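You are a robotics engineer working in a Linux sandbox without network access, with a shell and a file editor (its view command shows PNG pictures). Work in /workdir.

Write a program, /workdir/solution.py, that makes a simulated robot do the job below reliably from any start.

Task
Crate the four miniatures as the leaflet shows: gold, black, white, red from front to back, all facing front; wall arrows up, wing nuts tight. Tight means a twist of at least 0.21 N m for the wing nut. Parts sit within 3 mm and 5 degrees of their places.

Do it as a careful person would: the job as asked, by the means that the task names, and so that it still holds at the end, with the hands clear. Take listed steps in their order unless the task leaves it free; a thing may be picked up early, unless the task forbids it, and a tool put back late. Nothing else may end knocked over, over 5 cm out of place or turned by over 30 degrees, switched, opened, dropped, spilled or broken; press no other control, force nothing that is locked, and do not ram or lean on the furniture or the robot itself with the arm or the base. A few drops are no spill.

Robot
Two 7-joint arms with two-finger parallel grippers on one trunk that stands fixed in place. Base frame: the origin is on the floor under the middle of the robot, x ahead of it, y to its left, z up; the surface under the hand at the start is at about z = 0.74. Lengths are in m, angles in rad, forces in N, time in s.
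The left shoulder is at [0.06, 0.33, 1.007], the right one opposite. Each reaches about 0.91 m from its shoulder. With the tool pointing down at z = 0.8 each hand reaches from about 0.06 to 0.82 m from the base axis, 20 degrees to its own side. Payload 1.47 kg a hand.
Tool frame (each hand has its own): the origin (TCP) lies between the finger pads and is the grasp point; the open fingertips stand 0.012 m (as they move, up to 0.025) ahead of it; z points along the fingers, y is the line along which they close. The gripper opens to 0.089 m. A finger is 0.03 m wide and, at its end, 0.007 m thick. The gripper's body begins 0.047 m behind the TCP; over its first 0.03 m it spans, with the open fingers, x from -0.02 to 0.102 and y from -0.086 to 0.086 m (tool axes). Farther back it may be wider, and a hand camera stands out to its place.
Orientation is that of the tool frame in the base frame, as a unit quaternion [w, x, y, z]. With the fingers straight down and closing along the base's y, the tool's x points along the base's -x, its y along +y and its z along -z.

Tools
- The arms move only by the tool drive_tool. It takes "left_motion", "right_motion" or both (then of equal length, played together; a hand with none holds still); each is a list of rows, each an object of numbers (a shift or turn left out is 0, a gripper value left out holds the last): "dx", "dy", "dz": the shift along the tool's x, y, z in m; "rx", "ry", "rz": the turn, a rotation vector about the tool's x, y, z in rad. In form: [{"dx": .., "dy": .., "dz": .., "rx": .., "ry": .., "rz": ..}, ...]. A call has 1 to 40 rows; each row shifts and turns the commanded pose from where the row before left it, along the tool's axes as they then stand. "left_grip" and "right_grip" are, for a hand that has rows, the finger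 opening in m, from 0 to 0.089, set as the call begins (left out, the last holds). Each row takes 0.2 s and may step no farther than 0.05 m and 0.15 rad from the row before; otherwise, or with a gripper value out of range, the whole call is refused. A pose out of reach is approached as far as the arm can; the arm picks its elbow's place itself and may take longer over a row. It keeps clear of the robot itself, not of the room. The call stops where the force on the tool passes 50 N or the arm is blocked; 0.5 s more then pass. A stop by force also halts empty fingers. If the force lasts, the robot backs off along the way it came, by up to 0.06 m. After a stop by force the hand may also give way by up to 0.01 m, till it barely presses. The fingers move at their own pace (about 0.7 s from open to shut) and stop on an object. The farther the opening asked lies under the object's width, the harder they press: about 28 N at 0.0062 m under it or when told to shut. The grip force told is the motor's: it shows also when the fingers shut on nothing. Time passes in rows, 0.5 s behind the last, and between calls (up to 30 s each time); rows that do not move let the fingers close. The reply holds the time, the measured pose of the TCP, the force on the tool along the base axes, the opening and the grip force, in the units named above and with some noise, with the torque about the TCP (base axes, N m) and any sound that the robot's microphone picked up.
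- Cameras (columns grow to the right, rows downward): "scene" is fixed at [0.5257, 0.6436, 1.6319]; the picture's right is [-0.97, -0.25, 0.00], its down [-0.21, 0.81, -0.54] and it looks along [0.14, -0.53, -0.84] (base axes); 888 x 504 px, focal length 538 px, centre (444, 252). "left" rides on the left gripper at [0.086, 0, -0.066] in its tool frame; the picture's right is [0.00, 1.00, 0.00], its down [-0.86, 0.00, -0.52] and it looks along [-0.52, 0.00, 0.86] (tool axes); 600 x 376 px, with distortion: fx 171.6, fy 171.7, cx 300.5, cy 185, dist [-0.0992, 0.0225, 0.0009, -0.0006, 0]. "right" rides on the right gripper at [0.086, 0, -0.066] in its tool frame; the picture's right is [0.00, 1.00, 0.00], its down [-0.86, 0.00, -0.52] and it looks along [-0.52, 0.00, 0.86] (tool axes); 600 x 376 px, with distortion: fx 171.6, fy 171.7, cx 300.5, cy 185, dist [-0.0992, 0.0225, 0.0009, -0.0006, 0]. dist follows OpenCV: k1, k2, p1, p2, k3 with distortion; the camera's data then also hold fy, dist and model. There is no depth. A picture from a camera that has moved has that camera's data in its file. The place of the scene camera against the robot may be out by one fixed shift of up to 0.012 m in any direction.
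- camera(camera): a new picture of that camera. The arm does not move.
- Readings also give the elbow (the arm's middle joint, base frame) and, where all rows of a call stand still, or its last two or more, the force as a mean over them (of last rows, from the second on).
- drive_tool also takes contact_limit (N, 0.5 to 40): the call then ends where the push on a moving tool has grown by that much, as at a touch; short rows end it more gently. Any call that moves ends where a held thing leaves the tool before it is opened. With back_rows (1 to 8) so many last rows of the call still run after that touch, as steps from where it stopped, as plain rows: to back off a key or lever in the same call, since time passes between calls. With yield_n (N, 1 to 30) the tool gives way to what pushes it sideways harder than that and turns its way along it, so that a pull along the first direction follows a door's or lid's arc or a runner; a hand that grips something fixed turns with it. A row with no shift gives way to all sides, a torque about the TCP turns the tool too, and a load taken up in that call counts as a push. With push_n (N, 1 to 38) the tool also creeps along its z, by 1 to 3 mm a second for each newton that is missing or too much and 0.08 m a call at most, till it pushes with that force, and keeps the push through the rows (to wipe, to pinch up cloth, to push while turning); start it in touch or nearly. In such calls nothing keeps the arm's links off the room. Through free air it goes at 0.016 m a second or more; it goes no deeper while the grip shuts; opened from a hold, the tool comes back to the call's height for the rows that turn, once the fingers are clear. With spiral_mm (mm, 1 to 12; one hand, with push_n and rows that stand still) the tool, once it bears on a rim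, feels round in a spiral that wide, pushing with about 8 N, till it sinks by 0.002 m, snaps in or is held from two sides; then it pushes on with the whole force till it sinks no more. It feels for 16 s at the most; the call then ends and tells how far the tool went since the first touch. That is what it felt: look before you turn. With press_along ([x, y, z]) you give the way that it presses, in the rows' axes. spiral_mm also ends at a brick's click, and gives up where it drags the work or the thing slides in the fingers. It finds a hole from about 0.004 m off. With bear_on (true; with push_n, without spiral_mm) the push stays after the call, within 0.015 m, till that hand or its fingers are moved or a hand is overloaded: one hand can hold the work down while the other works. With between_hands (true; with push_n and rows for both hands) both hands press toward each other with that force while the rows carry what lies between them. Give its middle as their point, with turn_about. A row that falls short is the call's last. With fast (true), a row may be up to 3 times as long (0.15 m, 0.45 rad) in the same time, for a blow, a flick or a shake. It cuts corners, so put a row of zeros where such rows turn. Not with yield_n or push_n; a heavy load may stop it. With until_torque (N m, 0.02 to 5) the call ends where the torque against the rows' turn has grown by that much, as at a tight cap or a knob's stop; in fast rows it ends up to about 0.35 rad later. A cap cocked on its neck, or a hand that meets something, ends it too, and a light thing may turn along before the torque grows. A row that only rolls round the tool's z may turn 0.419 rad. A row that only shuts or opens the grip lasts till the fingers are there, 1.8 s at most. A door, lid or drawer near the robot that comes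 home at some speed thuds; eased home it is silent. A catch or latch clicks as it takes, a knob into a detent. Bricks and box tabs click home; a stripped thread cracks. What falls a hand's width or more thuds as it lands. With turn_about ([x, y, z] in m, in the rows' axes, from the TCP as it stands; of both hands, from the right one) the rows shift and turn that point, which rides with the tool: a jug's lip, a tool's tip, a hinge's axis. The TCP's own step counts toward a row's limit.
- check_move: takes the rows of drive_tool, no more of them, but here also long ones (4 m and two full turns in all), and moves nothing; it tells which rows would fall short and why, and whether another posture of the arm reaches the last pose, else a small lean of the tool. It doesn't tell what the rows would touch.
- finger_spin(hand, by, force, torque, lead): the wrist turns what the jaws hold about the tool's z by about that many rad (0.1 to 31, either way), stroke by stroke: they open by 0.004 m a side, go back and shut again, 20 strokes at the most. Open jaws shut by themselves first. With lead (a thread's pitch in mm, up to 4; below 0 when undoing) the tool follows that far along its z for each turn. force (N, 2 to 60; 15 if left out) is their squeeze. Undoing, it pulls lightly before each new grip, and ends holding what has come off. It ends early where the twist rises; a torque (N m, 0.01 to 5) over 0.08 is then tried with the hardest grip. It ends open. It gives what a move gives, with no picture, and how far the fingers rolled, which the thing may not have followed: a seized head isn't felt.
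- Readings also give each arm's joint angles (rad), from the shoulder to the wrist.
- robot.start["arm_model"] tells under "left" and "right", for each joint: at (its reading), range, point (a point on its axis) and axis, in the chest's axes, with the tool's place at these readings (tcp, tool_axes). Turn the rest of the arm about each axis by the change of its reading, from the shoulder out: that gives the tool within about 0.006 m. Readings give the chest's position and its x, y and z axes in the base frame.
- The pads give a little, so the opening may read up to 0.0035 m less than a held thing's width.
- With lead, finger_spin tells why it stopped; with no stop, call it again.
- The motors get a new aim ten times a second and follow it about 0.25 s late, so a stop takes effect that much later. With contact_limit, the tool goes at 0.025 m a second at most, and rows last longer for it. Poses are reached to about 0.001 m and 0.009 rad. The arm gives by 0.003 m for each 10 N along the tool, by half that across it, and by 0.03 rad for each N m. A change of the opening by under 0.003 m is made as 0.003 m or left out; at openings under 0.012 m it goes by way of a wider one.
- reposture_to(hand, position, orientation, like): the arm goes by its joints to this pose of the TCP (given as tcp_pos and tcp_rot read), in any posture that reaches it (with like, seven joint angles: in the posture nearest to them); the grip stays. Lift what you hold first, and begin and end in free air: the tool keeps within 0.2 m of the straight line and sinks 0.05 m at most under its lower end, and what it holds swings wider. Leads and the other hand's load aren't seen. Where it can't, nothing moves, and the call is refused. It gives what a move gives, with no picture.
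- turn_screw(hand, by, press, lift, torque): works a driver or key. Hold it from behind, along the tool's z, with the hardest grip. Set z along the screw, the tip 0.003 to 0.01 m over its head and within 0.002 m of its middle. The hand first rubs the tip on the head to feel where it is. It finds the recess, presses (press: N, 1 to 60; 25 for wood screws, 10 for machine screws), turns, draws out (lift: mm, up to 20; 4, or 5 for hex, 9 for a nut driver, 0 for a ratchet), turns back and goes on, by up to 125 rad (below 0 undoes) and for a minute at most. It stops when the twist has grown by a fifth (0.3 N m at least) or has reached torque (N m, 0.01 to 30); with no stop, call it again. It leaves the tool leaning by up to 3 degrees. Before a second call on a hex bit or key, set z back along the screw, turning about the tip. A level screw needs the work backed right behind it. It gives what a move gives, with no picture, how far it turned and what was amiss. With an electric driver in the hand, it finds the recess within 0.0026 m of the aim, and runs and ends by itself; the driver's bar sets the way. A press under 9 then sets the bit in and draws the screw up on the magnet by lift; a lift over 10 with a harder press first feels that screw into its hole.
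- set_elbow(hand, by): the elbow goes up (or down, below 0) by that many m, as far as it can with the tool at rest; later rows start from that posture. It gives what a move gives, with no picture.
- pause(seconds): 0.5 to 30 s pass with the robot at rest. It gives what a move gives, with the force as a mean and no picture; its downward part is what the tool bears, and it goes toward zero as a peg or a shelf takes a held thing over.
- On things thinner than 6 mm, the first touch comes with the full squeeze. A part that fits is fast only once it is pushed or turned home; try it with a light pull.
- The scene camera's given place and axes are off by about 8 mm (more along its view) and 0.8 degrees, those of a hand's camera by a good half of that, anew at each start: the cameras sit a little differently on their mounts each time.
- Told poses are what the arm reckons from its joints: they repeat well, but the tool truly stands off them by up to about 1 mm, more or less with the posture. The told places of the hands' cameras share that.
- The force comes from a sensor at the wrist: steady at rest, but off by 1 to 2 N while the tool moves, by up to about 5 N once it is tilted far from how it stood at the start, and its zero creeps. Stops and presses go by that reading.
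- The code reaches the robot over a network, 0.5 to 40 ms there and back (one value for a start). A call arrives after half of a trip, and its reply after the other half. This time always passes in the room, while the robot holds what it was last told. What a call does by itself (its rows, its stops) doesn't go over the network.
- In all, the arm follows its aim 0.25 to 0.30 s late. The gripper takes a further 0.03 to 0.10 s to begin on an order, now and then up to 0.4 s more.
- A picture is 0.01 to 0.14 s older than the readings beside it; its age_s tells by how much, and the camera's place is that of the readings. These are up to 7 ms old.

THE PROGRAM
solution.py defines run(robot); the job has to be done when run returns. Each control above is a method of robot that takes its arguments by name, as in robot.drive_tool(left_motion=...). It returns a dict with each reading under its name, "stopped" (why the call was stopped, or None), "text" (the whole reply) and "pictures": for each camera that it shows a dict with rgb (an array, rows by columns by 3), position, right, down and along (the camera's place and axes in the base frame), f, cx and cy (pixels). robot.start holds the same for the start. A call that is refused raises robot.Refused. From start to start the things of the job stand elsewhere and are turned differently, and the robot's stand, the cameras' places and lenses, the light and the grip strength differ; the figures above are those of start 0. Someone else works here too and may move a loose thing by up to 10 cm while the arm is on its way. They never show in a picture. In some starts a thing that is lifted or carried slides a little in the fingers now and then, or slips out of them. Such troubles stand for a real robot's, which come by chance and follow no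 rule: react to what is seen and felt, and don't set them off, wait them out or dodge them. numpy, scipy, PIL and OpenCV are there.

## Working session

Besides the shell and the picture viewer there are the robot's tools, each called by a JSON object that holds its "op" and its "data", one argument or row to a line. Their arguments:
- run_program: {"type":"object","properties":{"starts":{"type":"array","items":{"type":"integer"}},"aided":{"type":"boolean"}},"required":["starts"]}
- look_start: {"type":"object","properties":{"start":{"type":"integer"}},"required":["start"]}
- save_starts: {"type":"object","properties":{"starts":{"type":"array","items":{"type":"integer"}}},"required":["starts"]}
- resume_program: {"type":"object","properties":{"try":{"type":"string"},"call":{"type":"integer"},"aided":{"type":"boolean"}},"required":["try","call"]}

Start 0 reads:
time: 0.0
left_tcp_pos: [0.4472, 0.2277, 1.017]
left_tcp_rot: [0.0, 0.0, 1.0, 0.0]
left_contact_force: [0.0, 0.0, 0.0]
left_moment: [0.0, 0.0, 0.0]
left_grip_width: 0.0889
left_gripper_force: 0.0
left_joint angles: [1.323, -0.454, -0.899, 2.152, -0.363, 1.302, -2.566]
left_elbow: [0.075, 0.436, 1.2848]
right_tcp_pos: [0.3629, -0.1473, 1.0999]
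right_tcp_rot: [0.0, -0.001, 1.0, 0.0]
right_contact_force: [0.0, 0.0, 0.0]
right_moment: [0.0, 0.0, 0.0]
right_grip_width: 0.0889
right_gripper_force: 0.0
right_joint angles: [1.007, -0.449, -0.353, 2.059, -0.152, 1.506, -2.445]
right_elbow: [0.0311, -0.41, 1.292]
chest position: [0.0001, 0.0002, 1.007]
chest axes: [[1.0, 0.0004, 0.0], [-0.0004, 1.0, 0.0], [0.0, 0.0, 1.0]]
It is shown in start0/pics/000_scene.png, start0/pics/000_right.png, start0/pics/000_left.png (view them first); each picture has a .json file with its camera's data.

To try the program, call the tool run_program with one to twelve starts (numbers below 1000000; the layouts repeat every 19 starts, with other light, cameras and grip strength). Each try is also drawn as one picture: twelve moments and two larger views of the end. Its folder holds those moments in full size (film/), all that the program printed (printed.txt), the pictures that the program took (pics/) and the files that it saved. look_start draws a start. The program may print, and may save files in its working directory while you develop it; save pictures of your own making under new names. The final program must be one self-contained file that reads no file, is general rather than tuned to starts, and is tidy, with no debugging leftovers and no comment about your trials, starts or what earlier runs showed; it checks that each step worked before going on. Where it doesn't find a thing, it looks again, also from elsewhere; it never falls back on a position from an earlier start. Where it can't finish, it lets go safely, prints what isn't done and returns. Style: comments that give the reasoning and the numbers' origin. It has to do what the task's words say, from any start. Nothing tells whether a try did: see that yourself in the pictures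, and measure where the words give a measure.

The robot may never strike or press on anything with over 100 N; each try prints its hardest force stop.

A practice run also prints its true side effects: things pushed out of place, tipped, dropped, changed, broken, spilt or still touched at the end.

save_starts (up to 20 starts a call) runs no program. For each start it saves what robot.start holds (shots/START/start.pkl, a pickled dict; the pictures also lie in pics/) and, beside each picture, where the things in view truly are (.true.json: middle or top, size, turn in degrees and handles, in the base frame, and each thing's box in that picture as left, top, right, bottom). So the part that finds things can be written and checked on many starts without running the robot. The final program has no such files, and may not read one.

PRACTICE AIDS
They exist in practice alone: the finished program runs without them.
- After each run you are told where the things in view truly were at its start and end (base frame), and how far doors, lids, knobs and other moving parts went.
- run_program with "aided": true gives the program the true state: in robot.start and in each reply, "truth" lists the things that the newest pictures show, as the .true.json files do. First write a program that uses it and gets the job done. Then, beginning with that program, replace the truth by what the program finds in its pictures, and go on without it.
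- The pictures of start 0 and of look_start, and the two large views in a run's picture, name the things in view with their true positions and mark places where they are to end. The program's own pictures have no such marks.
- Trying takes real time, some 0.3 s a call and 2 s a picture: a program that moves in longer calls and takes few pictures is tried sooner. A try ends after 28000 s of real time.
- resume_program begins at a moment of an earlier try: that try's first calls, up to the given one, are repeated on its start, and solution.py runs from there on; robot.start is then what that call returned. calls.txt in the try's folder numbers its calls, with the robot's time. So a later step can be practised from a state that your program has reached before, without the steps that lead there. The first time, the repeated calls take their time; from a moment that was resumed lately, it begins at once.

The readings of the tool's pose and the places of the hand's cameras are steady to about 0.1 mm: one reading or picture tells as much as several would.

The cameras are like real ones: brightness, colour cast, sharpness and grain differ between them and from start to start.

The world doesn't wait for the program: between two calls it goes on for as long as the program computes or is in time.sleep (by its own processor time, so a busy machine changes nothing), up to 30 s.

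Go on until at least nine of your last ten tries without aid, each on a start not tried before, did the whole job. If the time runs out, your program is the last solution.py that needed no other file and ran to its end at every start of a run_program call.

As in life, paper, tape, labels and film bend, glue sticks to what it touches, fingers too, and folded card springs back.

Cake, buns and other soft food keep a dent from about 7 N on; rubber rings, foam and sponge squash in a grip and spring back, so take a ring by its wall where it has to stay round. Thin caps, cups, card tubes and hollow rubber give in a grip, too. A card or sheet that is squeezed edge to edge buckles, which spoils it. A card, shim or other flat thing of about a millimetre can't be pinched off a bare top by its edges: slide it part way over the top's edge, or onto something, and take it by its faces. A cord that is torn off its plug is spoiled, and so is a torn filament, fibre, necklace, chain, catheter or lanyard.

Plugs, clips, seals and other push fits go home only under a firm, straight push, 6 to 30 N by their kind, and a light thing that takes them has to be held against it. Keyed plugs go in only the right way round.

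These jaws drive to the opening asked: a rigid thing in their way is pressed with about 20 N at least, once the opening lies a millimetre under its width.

```bash
cd /workdir; ls -laR . | head -50; cat start0/pics/*.json; nproc; free -g; python3 -V; pip list 2>/dev/null
```

```text
.:
total 16
drwxr-xr-x  4 agent agent 4096 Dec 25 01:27 .
drwxr-xr-x 22 root  root  4096 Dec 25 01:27 ..
drwxr-xr-x  2 agent agent 4096 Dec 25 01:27 pics
drwxr-xr-x  3 agent agent 4096 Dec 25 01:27 start0

./pics:
total 8
drwxr-xr-x 2 agent agent 4096 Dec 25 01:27 .
drwxr-xr-x 4 agent agent 4096 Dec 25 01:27 ..

./start0:
total 12
drwxr-xr-x 3 agent agent 4096 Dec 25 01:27 .
drwxr-xr-x 4 agent agent 4096 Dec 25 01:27 ..
drwxr-xr-x 2 agent agent 4096 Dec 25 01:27 pics

./start0/pics:
total 1200
drwxr-xr-x 2 agent agent   4096 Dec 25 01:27 .
drwxr-xr-x 3 agent agent   4096 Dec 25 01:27 ..
-rw-r--r-- 1 agent agent    274 Jan  1  1970 000_left.json
-rw-r--r-- 1 agent agent 283129 Jan  1  1970 000_left.png
-rw-r--r-- 1 agent agent    274 Jan  1  1970 000_right.json
-rw-r--r-- 1 agent agent 332730 Jan  1  1970 000_right.png
-rw-r--r-- 1 agent agent    198 Jan  1  1970 000_scene.json
-rw-r--r-- 1 agent agent 585063 Jan  1  1970 000_scene.png
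{"position": [0.3612, 0.227, 1.0831], "right": [-0.0015, 1.0, -0.0002], "down": [0.8563, 0.0013, 0.5165], "along": [0.5165, 0.0005, -0.8563], "f": 171.6, "cx": 300.5, "cy": 185.0, "fy": 171.7, "dist": [-0.0992, 0.0225, 0.0009, -0.0006, 0], "model": "radial", "age_s": 0.082}{"position": [0.2768, -0.1475, 1.1658], "right": [-0.0017, 1.0, 0.0002], "down": [0.8561, 0.0013, 0.5169], "along": [0.5169, 0.001, -0.8561], "f": 171.6, "cx": 300.5, "cy": 185.0, "fy": 171.7, "dist": [-0.0992, 0.0225, 0.0009, -0.0006, 0], "model": "radial", "age_s": 0.096}{"position": [0.5257, 0.6436, 1.6319], "right": [-0.9684, -0.2492, 0.0], "down": [-0.2091, 0.8125, -0.5442], "along": [0.1356, -0.527, -0.8389], "f": 537.7, "cx": 444.0, "cy": 252.0, "age_s": 0.094}2
               total        used        free      shared  buff/cache   available
Mem:               3           0           3           0           0           3
Swap:              0           0           0
Python 3.13.15
```

View /workdir/start0/pics/000_scene.png

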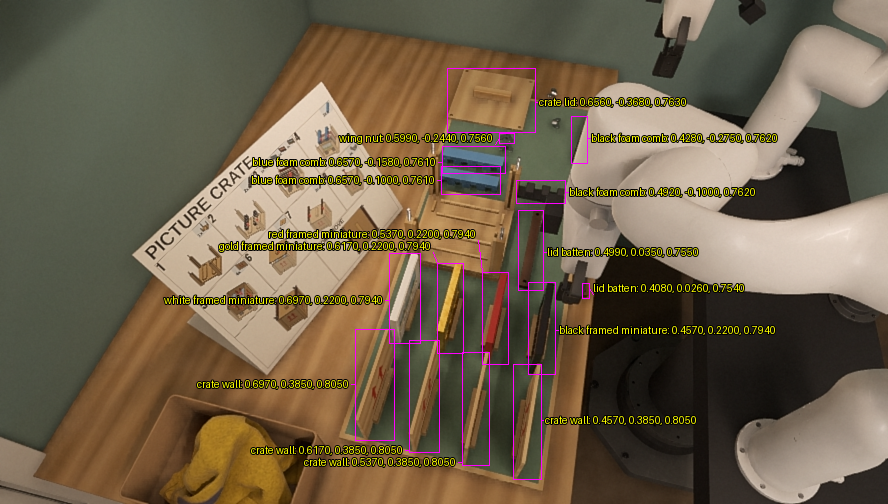

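View /workdir/start0/pics/000_left.png

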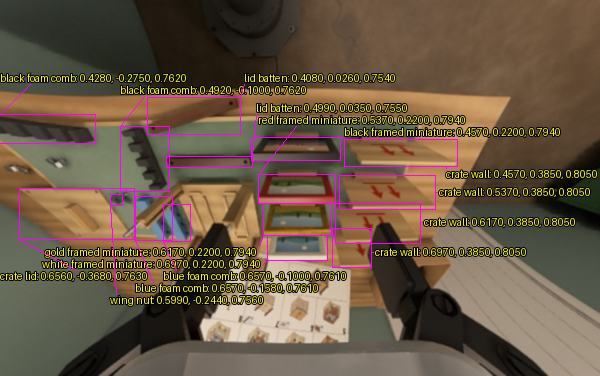

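View /workdir/start0/pics/000_right.png

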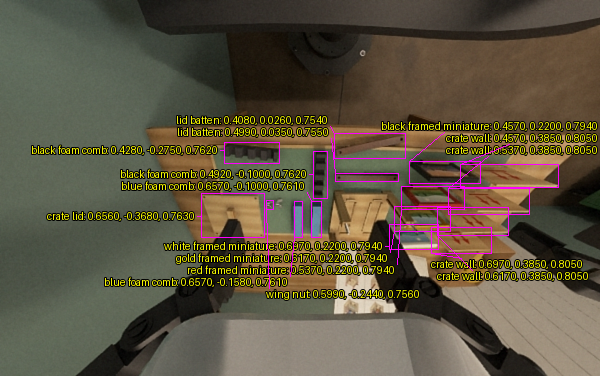

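{"op": "save_starts", "data": {
  "starts": [0,1,2,3,4,5,6,7,8,9,10,11,12,13,14,15,16,17,18]
}}

```text
shots/0: start.pkl, pics/000_scene.true.json, pics/000_right.true.json, pics/000_left.true.json
shots/1: start.pkl, pics/000_scene.true.json, pics/000_right.true.json, pics/000_left.true.json
shots/2: start.pkl, pics/000_scene.true.json, pics/000_right.true.json, pics/000_left.true.json
shots/3: start.pkl, pics/000_scene.true.json, pics/000_right.true.json, pics/000_left.true.json
shots/4: start.pkl, pics/000_scene.true.json, pics/000_right.true.json, pics/000_left.true.json
shots/5: start.pkl, pics/000_scene.true.json, pics/000_right.true.json, pics/000_left.true.json
shots/6: start.pkl, pics/000_scene.true.json, pics/000_right.true.json, pics/000_left.true.json
shots/7: start.pkl, pics/000_scene.true.json, pics/000_right.true.json, pics/000_left.true.json
shots/8: start.pkl, pics/000_scene.true.json, pics/000_right.true.json, pics/000_left.true.json
shots/9: start.pkl, pics/000_scene.true.json, pics/000_right.true.json, pics/000_left.true.json
shots/10: start.pkl, pics/000_scene.true.json, pics/000_right.true.json, pics/000_left.true.json
shots/11: start.pkl, pics/000_scene.true.json, pics/000_right.true.json, pics/000_left.true.json
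shots/12: start.pkl, pics/000_scene.true.json, pics/000_right.true.json, pics/000_left.true.json
shots/13: start.pkl, pics/000_scene.true.json, pics/000_right.true.json, pics/000_left.true.json
shots/14: start.pkl, pics/000_scene.true.json, pics/000_right.true.json, pics/000_left.true.json
shots/15: start.pkl, pics/000_scene.true.json, pics/000_right.true.json, pics/000_left.true.json
shots/16: start.pkl, pics/000_scene.true.json, pics/000_right.true.json, pics/000_left.true.json
shots/17: start.pkl, pics/000_scene.true.json, pics/000_right.true.json, pics/000_left.true.json
shots/18: start.pkl, pics/000_scene.true.json, pics/000_right.true.json, pics/000_left.true.json
```

```bash
cd /workdir; python3 -c "
import numpy, scipy, cv2, PIL
print(numpy.__version__, scipy.__version__, cv2.__version__, PIL.__version__)
"; python3 -c "import matplotlib" ; python3 -c "import mujoco"; python3 -c "import numba"; python3 -c "import skimage"; which gcc g++
```

```text
2.3.5 1.16.1 4.12.0 12.3.0Traceback (most recent call last):
  File "<string>", line 1, in <module>
    import matplotlib
ModuleNotFoundError: No module named 'matplotlib'
Traceback (most recent call last):
  File "<string>", line 1, in <module>
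    import numba
ModuleNotFoundError: No module named 'numba'
Traceback (most recent call last):
  File "<string>", line 1, in <module>
    import skimage
ModuleNotFoundError: No module named 'skimage'
which: no gcc in (/usr/local/sbin:/usr/local/bin:/usr/sbin:/usr/bin:/sbin:/bin)
which: no g++ in (/usr/local/sbin:/usr/local/bin:/usr/sbin:/usr/bin:/sbin:/bin)
```

```bash
cd /workdir; ls -la shots/0 shots/0/pics; cat shots/0/pics/000_scene.true.json; echo; python3 -c "
import pickle
d=pickle.load(open('shots/0/start.pkl','rb'))
for k,v in d.items():
    if k=='pictures':
        for c,p in v.items():
            print(c,{a:(b.shape if hasattr(b,'shape') and b.ndim>1 else b) for a,b in p.items()})
    else: print(k,repr(v))
"
```

```text
shots/0:
total 2652
drwxr-xr-x  3 agent agent    4096 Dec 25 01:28 .
drwxr-xr-x 21 agent agent    4096 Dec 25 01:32 ..
drwxr-xr-x  2 agent agent    4096 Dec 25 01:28 pics
-rw-r--r--  1 agent agent 2701162 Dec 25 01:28 start.pkl

shots/0/pics:
total 1180
drwxr-xr-x 2 agent agent   4096 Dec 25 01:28 .
drwxr-xr-x 3 agent agent   4096 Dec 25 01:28 ..
-rw-r--r-- 1 agent agent    274 Jan  1  1970 000_left.json
-rw-r--r-- 1 agent agent 263230 Jan  1  1970 000_left.png
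-rw-r--r-- 1 agent agent   2824 Jan  1  1970 000_left.true.json
-rw-r--r-- 1 agent agent    274 Jan  1  1970 000_right.json
-rw-r--r-- 1 agent agent 323174 Jan  1  1970 000_right.png
-rw-r--r-- 1 agent agent   2827 Jan  1  1970 000_right.true.json
-rw-r--r-- 1 agent agent    198 Jan  1  1970 000_scene.json
-rw-r--r-- 1 agent agent 584021 Jan  1  1970 000_scene.png
-rw-r--r-- 1 agent agent   2826 Jan  1  1970 000_scene.true.json
{"time_s": 0.0, "things": [{"name": "gold framed miniature", "centre": [0.617, 0.22, 0.794], "size": [0.132, 0.013, 0.09], "yaw": -90.0, "tilt": 0, "foot_top_z": [0.749, 0.839], "box": [437, 263, 463, 353]}, {"name": "crate wall", "centre": [0.697, 0.385, 0.805], "size": [0.146, 0.005, 0.112], "yaw": -90.0, "tilt": 0, "foot_top_z": [0.749, 0.861], "box": [355, 329, 394, 440]}, {"name": "black framed miniature", "centre": [0.457, 0.22, 0.794], "size": [0.132, 0.013, 0.09], "yaw": -90.0, "tilt": 0, "foot_top_z": [0.749, 0.839], "box": [528, 282, 555, 374]}, {"name": "crate wall", "centre": [0.617, 0.385, 0.805], "size": [0.146, 0.005, 0.112], "yaw": -90.0, "tilt": 0, "foot_top_z": [0.749, 0.861], "box": [409, 340, 439, 452]}, {"name": "white framed miniature", "centre": [0.697, 0.22, 0.794], "size": [0.132, 0.013, 0.09], "yaw": -90.0, "tilt": 0, "foot_top_z": [0.749, 0.839], "box": [389, 253, 420, 343]}, {"name": "crate wall", "centre": [0.537, 0.385, 0.805], "size": [0.146, 0.005, 0.112], "yaw": -90.0, "tilt": 0, "foot_top_z": [0.749, 0.861], "box": [462, 352, 489, 465]}, {"name": "red framed miniature", "centre": [0.537, 0.22, 0.794], "size": [0.132, 0.013, 0.09], "yaw": -90.0, "tilt": 0, "foot_top_z": [0.749, 0.839], "box": [482, 272, 508, 364]}, {"name": "crate wall", "centre": [0.457, 0.385, 0.805], "size": [0.146, 0.005, 0.112], "yaw": -90.0,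 "tilt": 0, "foot_top_z": [0.749, 0.861], "box": [513, 364, 541, 479]}, {"name": "black foam comb", "centre": [0.492, -0.1, 0.762], "size": [0.026, 0.132, 0.026], "yaw": -90.0, "tilt": 0, "foot_top_z": [0.749, 0.775], "box": [516, 180, 565, 203]}, {"name": "blue foam comb", "centre": [0.657, -0.1, 0.761], "size": [0.026, 0.132, 0.024], "yaw": -90.0, "tilt": 0, "foot_top_z": [0.749, 0.773], "box": [441, 166, 500, 194]}, {"name": "lid batten", "centre": [0.499, 0.035, 0.755], "size": [0.018, 0.18, 0.012], "yaw": 0.0, "tilt": 0, "foot_top_z": [0.749, 0.761], "box": [518, 210, 543, 290]}, {"name": "black foam comb", "centre": [0.428, -0.275, 0.762], "size": [0.026, 0.132, 0.026], "yaw": -7.0, "tilt": 0, "foot_top_z": [0.749, 0.775], "box": [571, 116, 587, 163]}, {"name": "blue foam comb", "centre": [0.657, -0.158, 0.761], "size": [0.026, 0.132, 0.024], "yaw": -90.0, "tilt": 0, "foot_top_z": [0.749, 0.773], "box": [442, 146, 505, 173]}, {"name": "lid batten", "centre": [0.408, 0.026, 0.754], "size": [0.018, 0.18, 0.012], "yaw": 14.0, "tilt": 16, "foot_top_z": [0.74, 0.768], "box": [582, 283, 589, 298]}, {"name": "crate lid", "centre": [0.656, -0.368, 0.763], "size": [0.178, 0.178, 0.028], "yaw": 90.0, "tilt": 0, "foot_top_z": [0.749, 0.777], "box": [447, 68, 535, 132]}, {"name": "wing nut", "centre": [0.599, -0.244, 0.756], "size": [0.032, 0.014, 0.018], "yaw": 169.0, "tilt": 90, "foot_top_z": [0.749, 0.763], "box": [499, 133, 514, 143]}]}
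stopped None
text 'time: 0.0\nleft_tcp_pos: [0.4472, 0.2277, 1.017]\nleft_tcp_rot: [0.0, 0.0, 1.0, 0.0]\nleft_contact_force: [0.0, 0.0, 0.0]\nleft_moment: [0.0, 0.0, 0.0]\nleft_grip_width: 0.0889\nleft_gripper_force: 0.0\nleft_joint angles: [1.323, -0.454, -0.899, 2.152, -0.363, 1.302, -2.566]\nleft_elbow: [0.075, 0.436, 1.2848]\nright_tcp_pos: [0.3629, -0.1473, 1.0999]\nright_tcp_rot: [0.0, -0.001, 1.0, 0.0]\nright_contact_force: [0.0, 0.0, 0.0]\nright_moment: [0.0, 0.0, 0.0]\nright_grip_width: 0.0889\nright_gripper_force: 0.0\nright_joint angles: [1.007, -0.449, -0.353, 2.059, -0.152, 1.506, -2.445]\nright_elbow: [0.0311, -0.41, 1.292]\nchest position: [0.0001, 0.0002, 1.007]\nchest axes: [[1.0, 0.0004, 0.0], [-0.0004, 1.0, 0.0], [0.0, 0.0, 1.0]]'
time 0.0
left_tcp_pos [0.4472, 0.2277, 1.017]
left_tcp_rot [0.0, 0.0, 1.0, 0.0]
left_contact_force [0.0, 0.0, 0.0]
left_moment [0.0, 0.0, 0.0]
left_grip_width 0.0889
left_gripper_force 0.0
left_joint angles [1.323, -0.454, -0.899, 2.152, -0.363, 1.302, -2.566]
left_elbow [0.075, 0.436, 1.2848]
right_tcp_pos [0.3629, -0.1473, 1.0999]
right_tcp_rot [0.0, -0.001, 1.0, 0.0]
right_contact_force [0.0, 0.0, 0.0]
right_moment [0.0, 0.0, 0.0]
right_grip_width 0.0889
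right_gripper_force 0.0
right_joint angles [1.007, -0.449, -0.353, 2.059, -0.152, 1.506, -2.445]
right_elbow [0.0311, -0.41, 1.292]
chest position [0.0001, 0.0002, 1.007]
chest axes [[1.0, 0.0004, 0.0], [-0.0004, 1.0, 0.0], [0.0, 0.0, 1.0]]
scene {'position': array([0.5257, 0.6436, 1.6319]), 'right': array([-0.9684, -0.2492,  0.    ]), 'down': array([-0.2091,  0.8125, -0.5442]), 'along': array([ 0.1356, -0.527 , -0.8389]), 'f': 537.7, 'cx': 444.0, 'cy': 252.0, 'age_s': 0.094, 'rgb': (504, 888, 3)}
right {'position': array([ 0.2768, -0.1475,  1.1658]), 'right': array([-1.7e-03,  1.0e+00,  2.0e-04]), 'down': array([0.8561, 0.0013, 0.5169]), 'along': array([ 0.5169,  0.001 , -0.8561]), 'f': 171.6, 'cx': 300.5, 'cy': 185.0, 'fy': 171.7, 'dist': array([-0.0992,  0.0225,  0.0009, -0.0006,  0.    ]), 'model': 'radial', 'age_s': 0.096, 'rgb': (376, 600, 3)}
left {'position': array([0.3612, 0.227 , 1.0831]), 'right': array([-1.5e-03,  1.0e+00, -2.0e-04]), 'down': array([0.8563, 0.0013, 0.5165]), 'along': array([ 5.165e-01,  5.000e-04, -8.563e-01]), 'f': 171.6, 'cx': 300.5, 'cy': 185.0, 'fy': 171.7, 'dist': array([-0.0992,  0.0225,  0.0009, -0.0006,  0.    ]), 'model': 'radial', 'age_s': 0.082, 'rgb': (376, 600, 3)}
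arm_model {'left': {'at': [1.32279, -0.45344, -0.89954, 2.15147, -0.36355, 1.30202, -2.56528], 'range': [[-3.05433, 3.05433], [-2.02458, 2.05949], [-3.05433, 3.05433], [-0.05236, 3.15905], [-3.05433, 3.05433], [-1.65806, 3.10669], [-3.05433, 3.05433]], 'point': [[0.06, 0.33, 0.0], [0.06, 0.33, 0.0], [0.0285, 0.4544, 0.2634], [0.0755, 0.4361, 0.2777], [0.3836, 0.2688, 0.2567], [0.3836, 0.2688, 0.2567], [0.4473, 0.2274, 0.1597]], 'axis': [[0.0, 0.0, -1.0], [0.9694, 0.2455, 0.0], [0.1076, -0.4247, -0.8989], [0.4301, 0.8351, -0.343], [-0.8085, 0.5254, 0.2653], [0.5448, 0.8385, -0.0002], [-0.0001, 0.0003, 1.0]], 'slides': [False, False, False, False, False, False, False], 'tcp': [0.4473, 0.2273, 0.0099], 'tool_axes': [[-1.0, -0.0002, -0.0001], [-0.0002, 1.0, -0.0003], [0.0001, -0.0003, -1.0]]}, 'right': {'at': [1.00705, -0.4489, -0.35256, 2.06036, -0.15115, 1.50674, -2.44538], 'range': [[-3.05433, 3.05433], [-2.02458, 2.05949], [-3.05433, 3.05433], [-0.05236, 3.15905], [-3.05433, 3.05433], [-1.65806, 3.10669], [-3.05433, 3.05433]], 'point': [[0.06, -0.33, 0.0], [0.06, -0.33, 0.0], [-0.0079, -0.4375, 0.264], [0.0311, -0.4096, 0.2854], [0.3045, -0.1961, 0.3398], [0.3045, -0.1961, 0.3398], [0.3628, -0.1473, 0.2428]], 'axis': [[0.0, 0.0, 1.0], [-0.8453, 0.5343, 0.0], [-0.2319, -0.3668, 0.9009], [-0.6271, 0.7644, 0.1499], [0.7653, 0.6404, -0.0641], [-0.6418, 0.7669, -0.0004], [0.0002, -0.0003, -1.0]], 'slides': [False, False, False, False, False, False, False], 'tcp': [0.3628, -0.1474, 0.093], 'tool_axes': [[-1.0, -0.0006, -0.0002], [-0.0006, 1.0, -0.0003], [0.0002, -0.0003, -1.0]]}}
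```

View /workdir/shots/0/pics/000_scene.png

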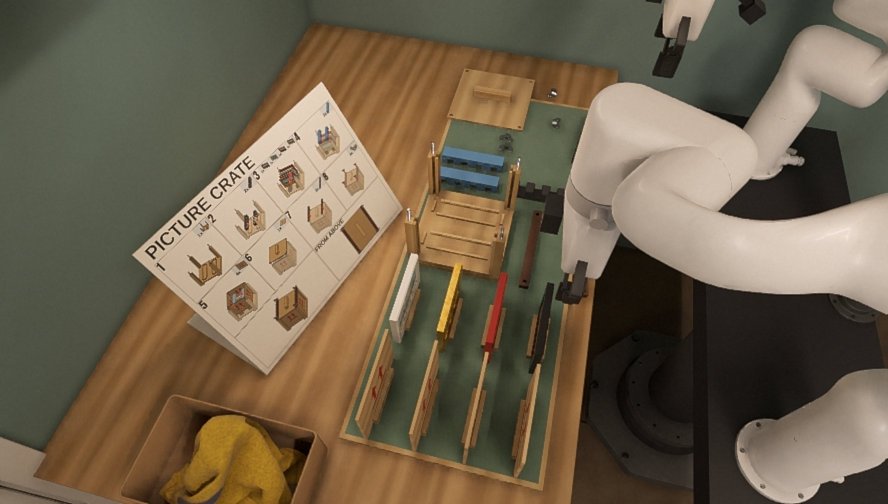

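```bash
cd /workdir; mkdir -p v; cat > util.py <<'E'
import cv2, numpy as np
def crop(path, box, s, out):
    im=cv2.imread(path); x0,y0,x1,y1=box
    cv2.imwrite(out, cv2.resize(im[y0:y1,x0:x1],None,fx=s,fy=s,interpolation=cv2.INTER_CUBIC))
def sheet(paths,cols,out,s=1.0,labels=None):
    ims=[cv2.imread(p) if isinstance(p,str) else p for p in paths]
    h=max(i.shape[0] for i in ims); w=max(i.shape[1] for i in ims)
    rows=(len(ims)+cols-1)//cols
    S=np.zeros((rows*h,cols*w,3),np.uint8)
    for k,i in enumerate(ims):
        r,c=divmod(k,cols); i=i.copy()
        if labels: cv2.putText(i,str(labels[k]),(5,22),0,0.7,(0,255,255),2)
        S[r*h:r*h+i.shape[0],c*w:c*w+i.shape[1]]=i
    cv2.imwrite(out,cv2.resize(S,None,fx=s,fy=s,interpolation=cv2.INTER_AREA if s<1 else cv2.INTER_CUBIC))
E
python3 -c "
from util import *
crop('shots/0/pics/000_scene.png',(120,70,420,390),4,'v/a.png')
crop('shots/0/pics/000_scene.png',(380,50,620,310),5,'v/b.png')
sheet([f'shots/{i}/pics/000_scene.png' for i in range(1,7)],2,'v/c.png',1,list(range(1,7)))
"
```

```text
(no output)
```

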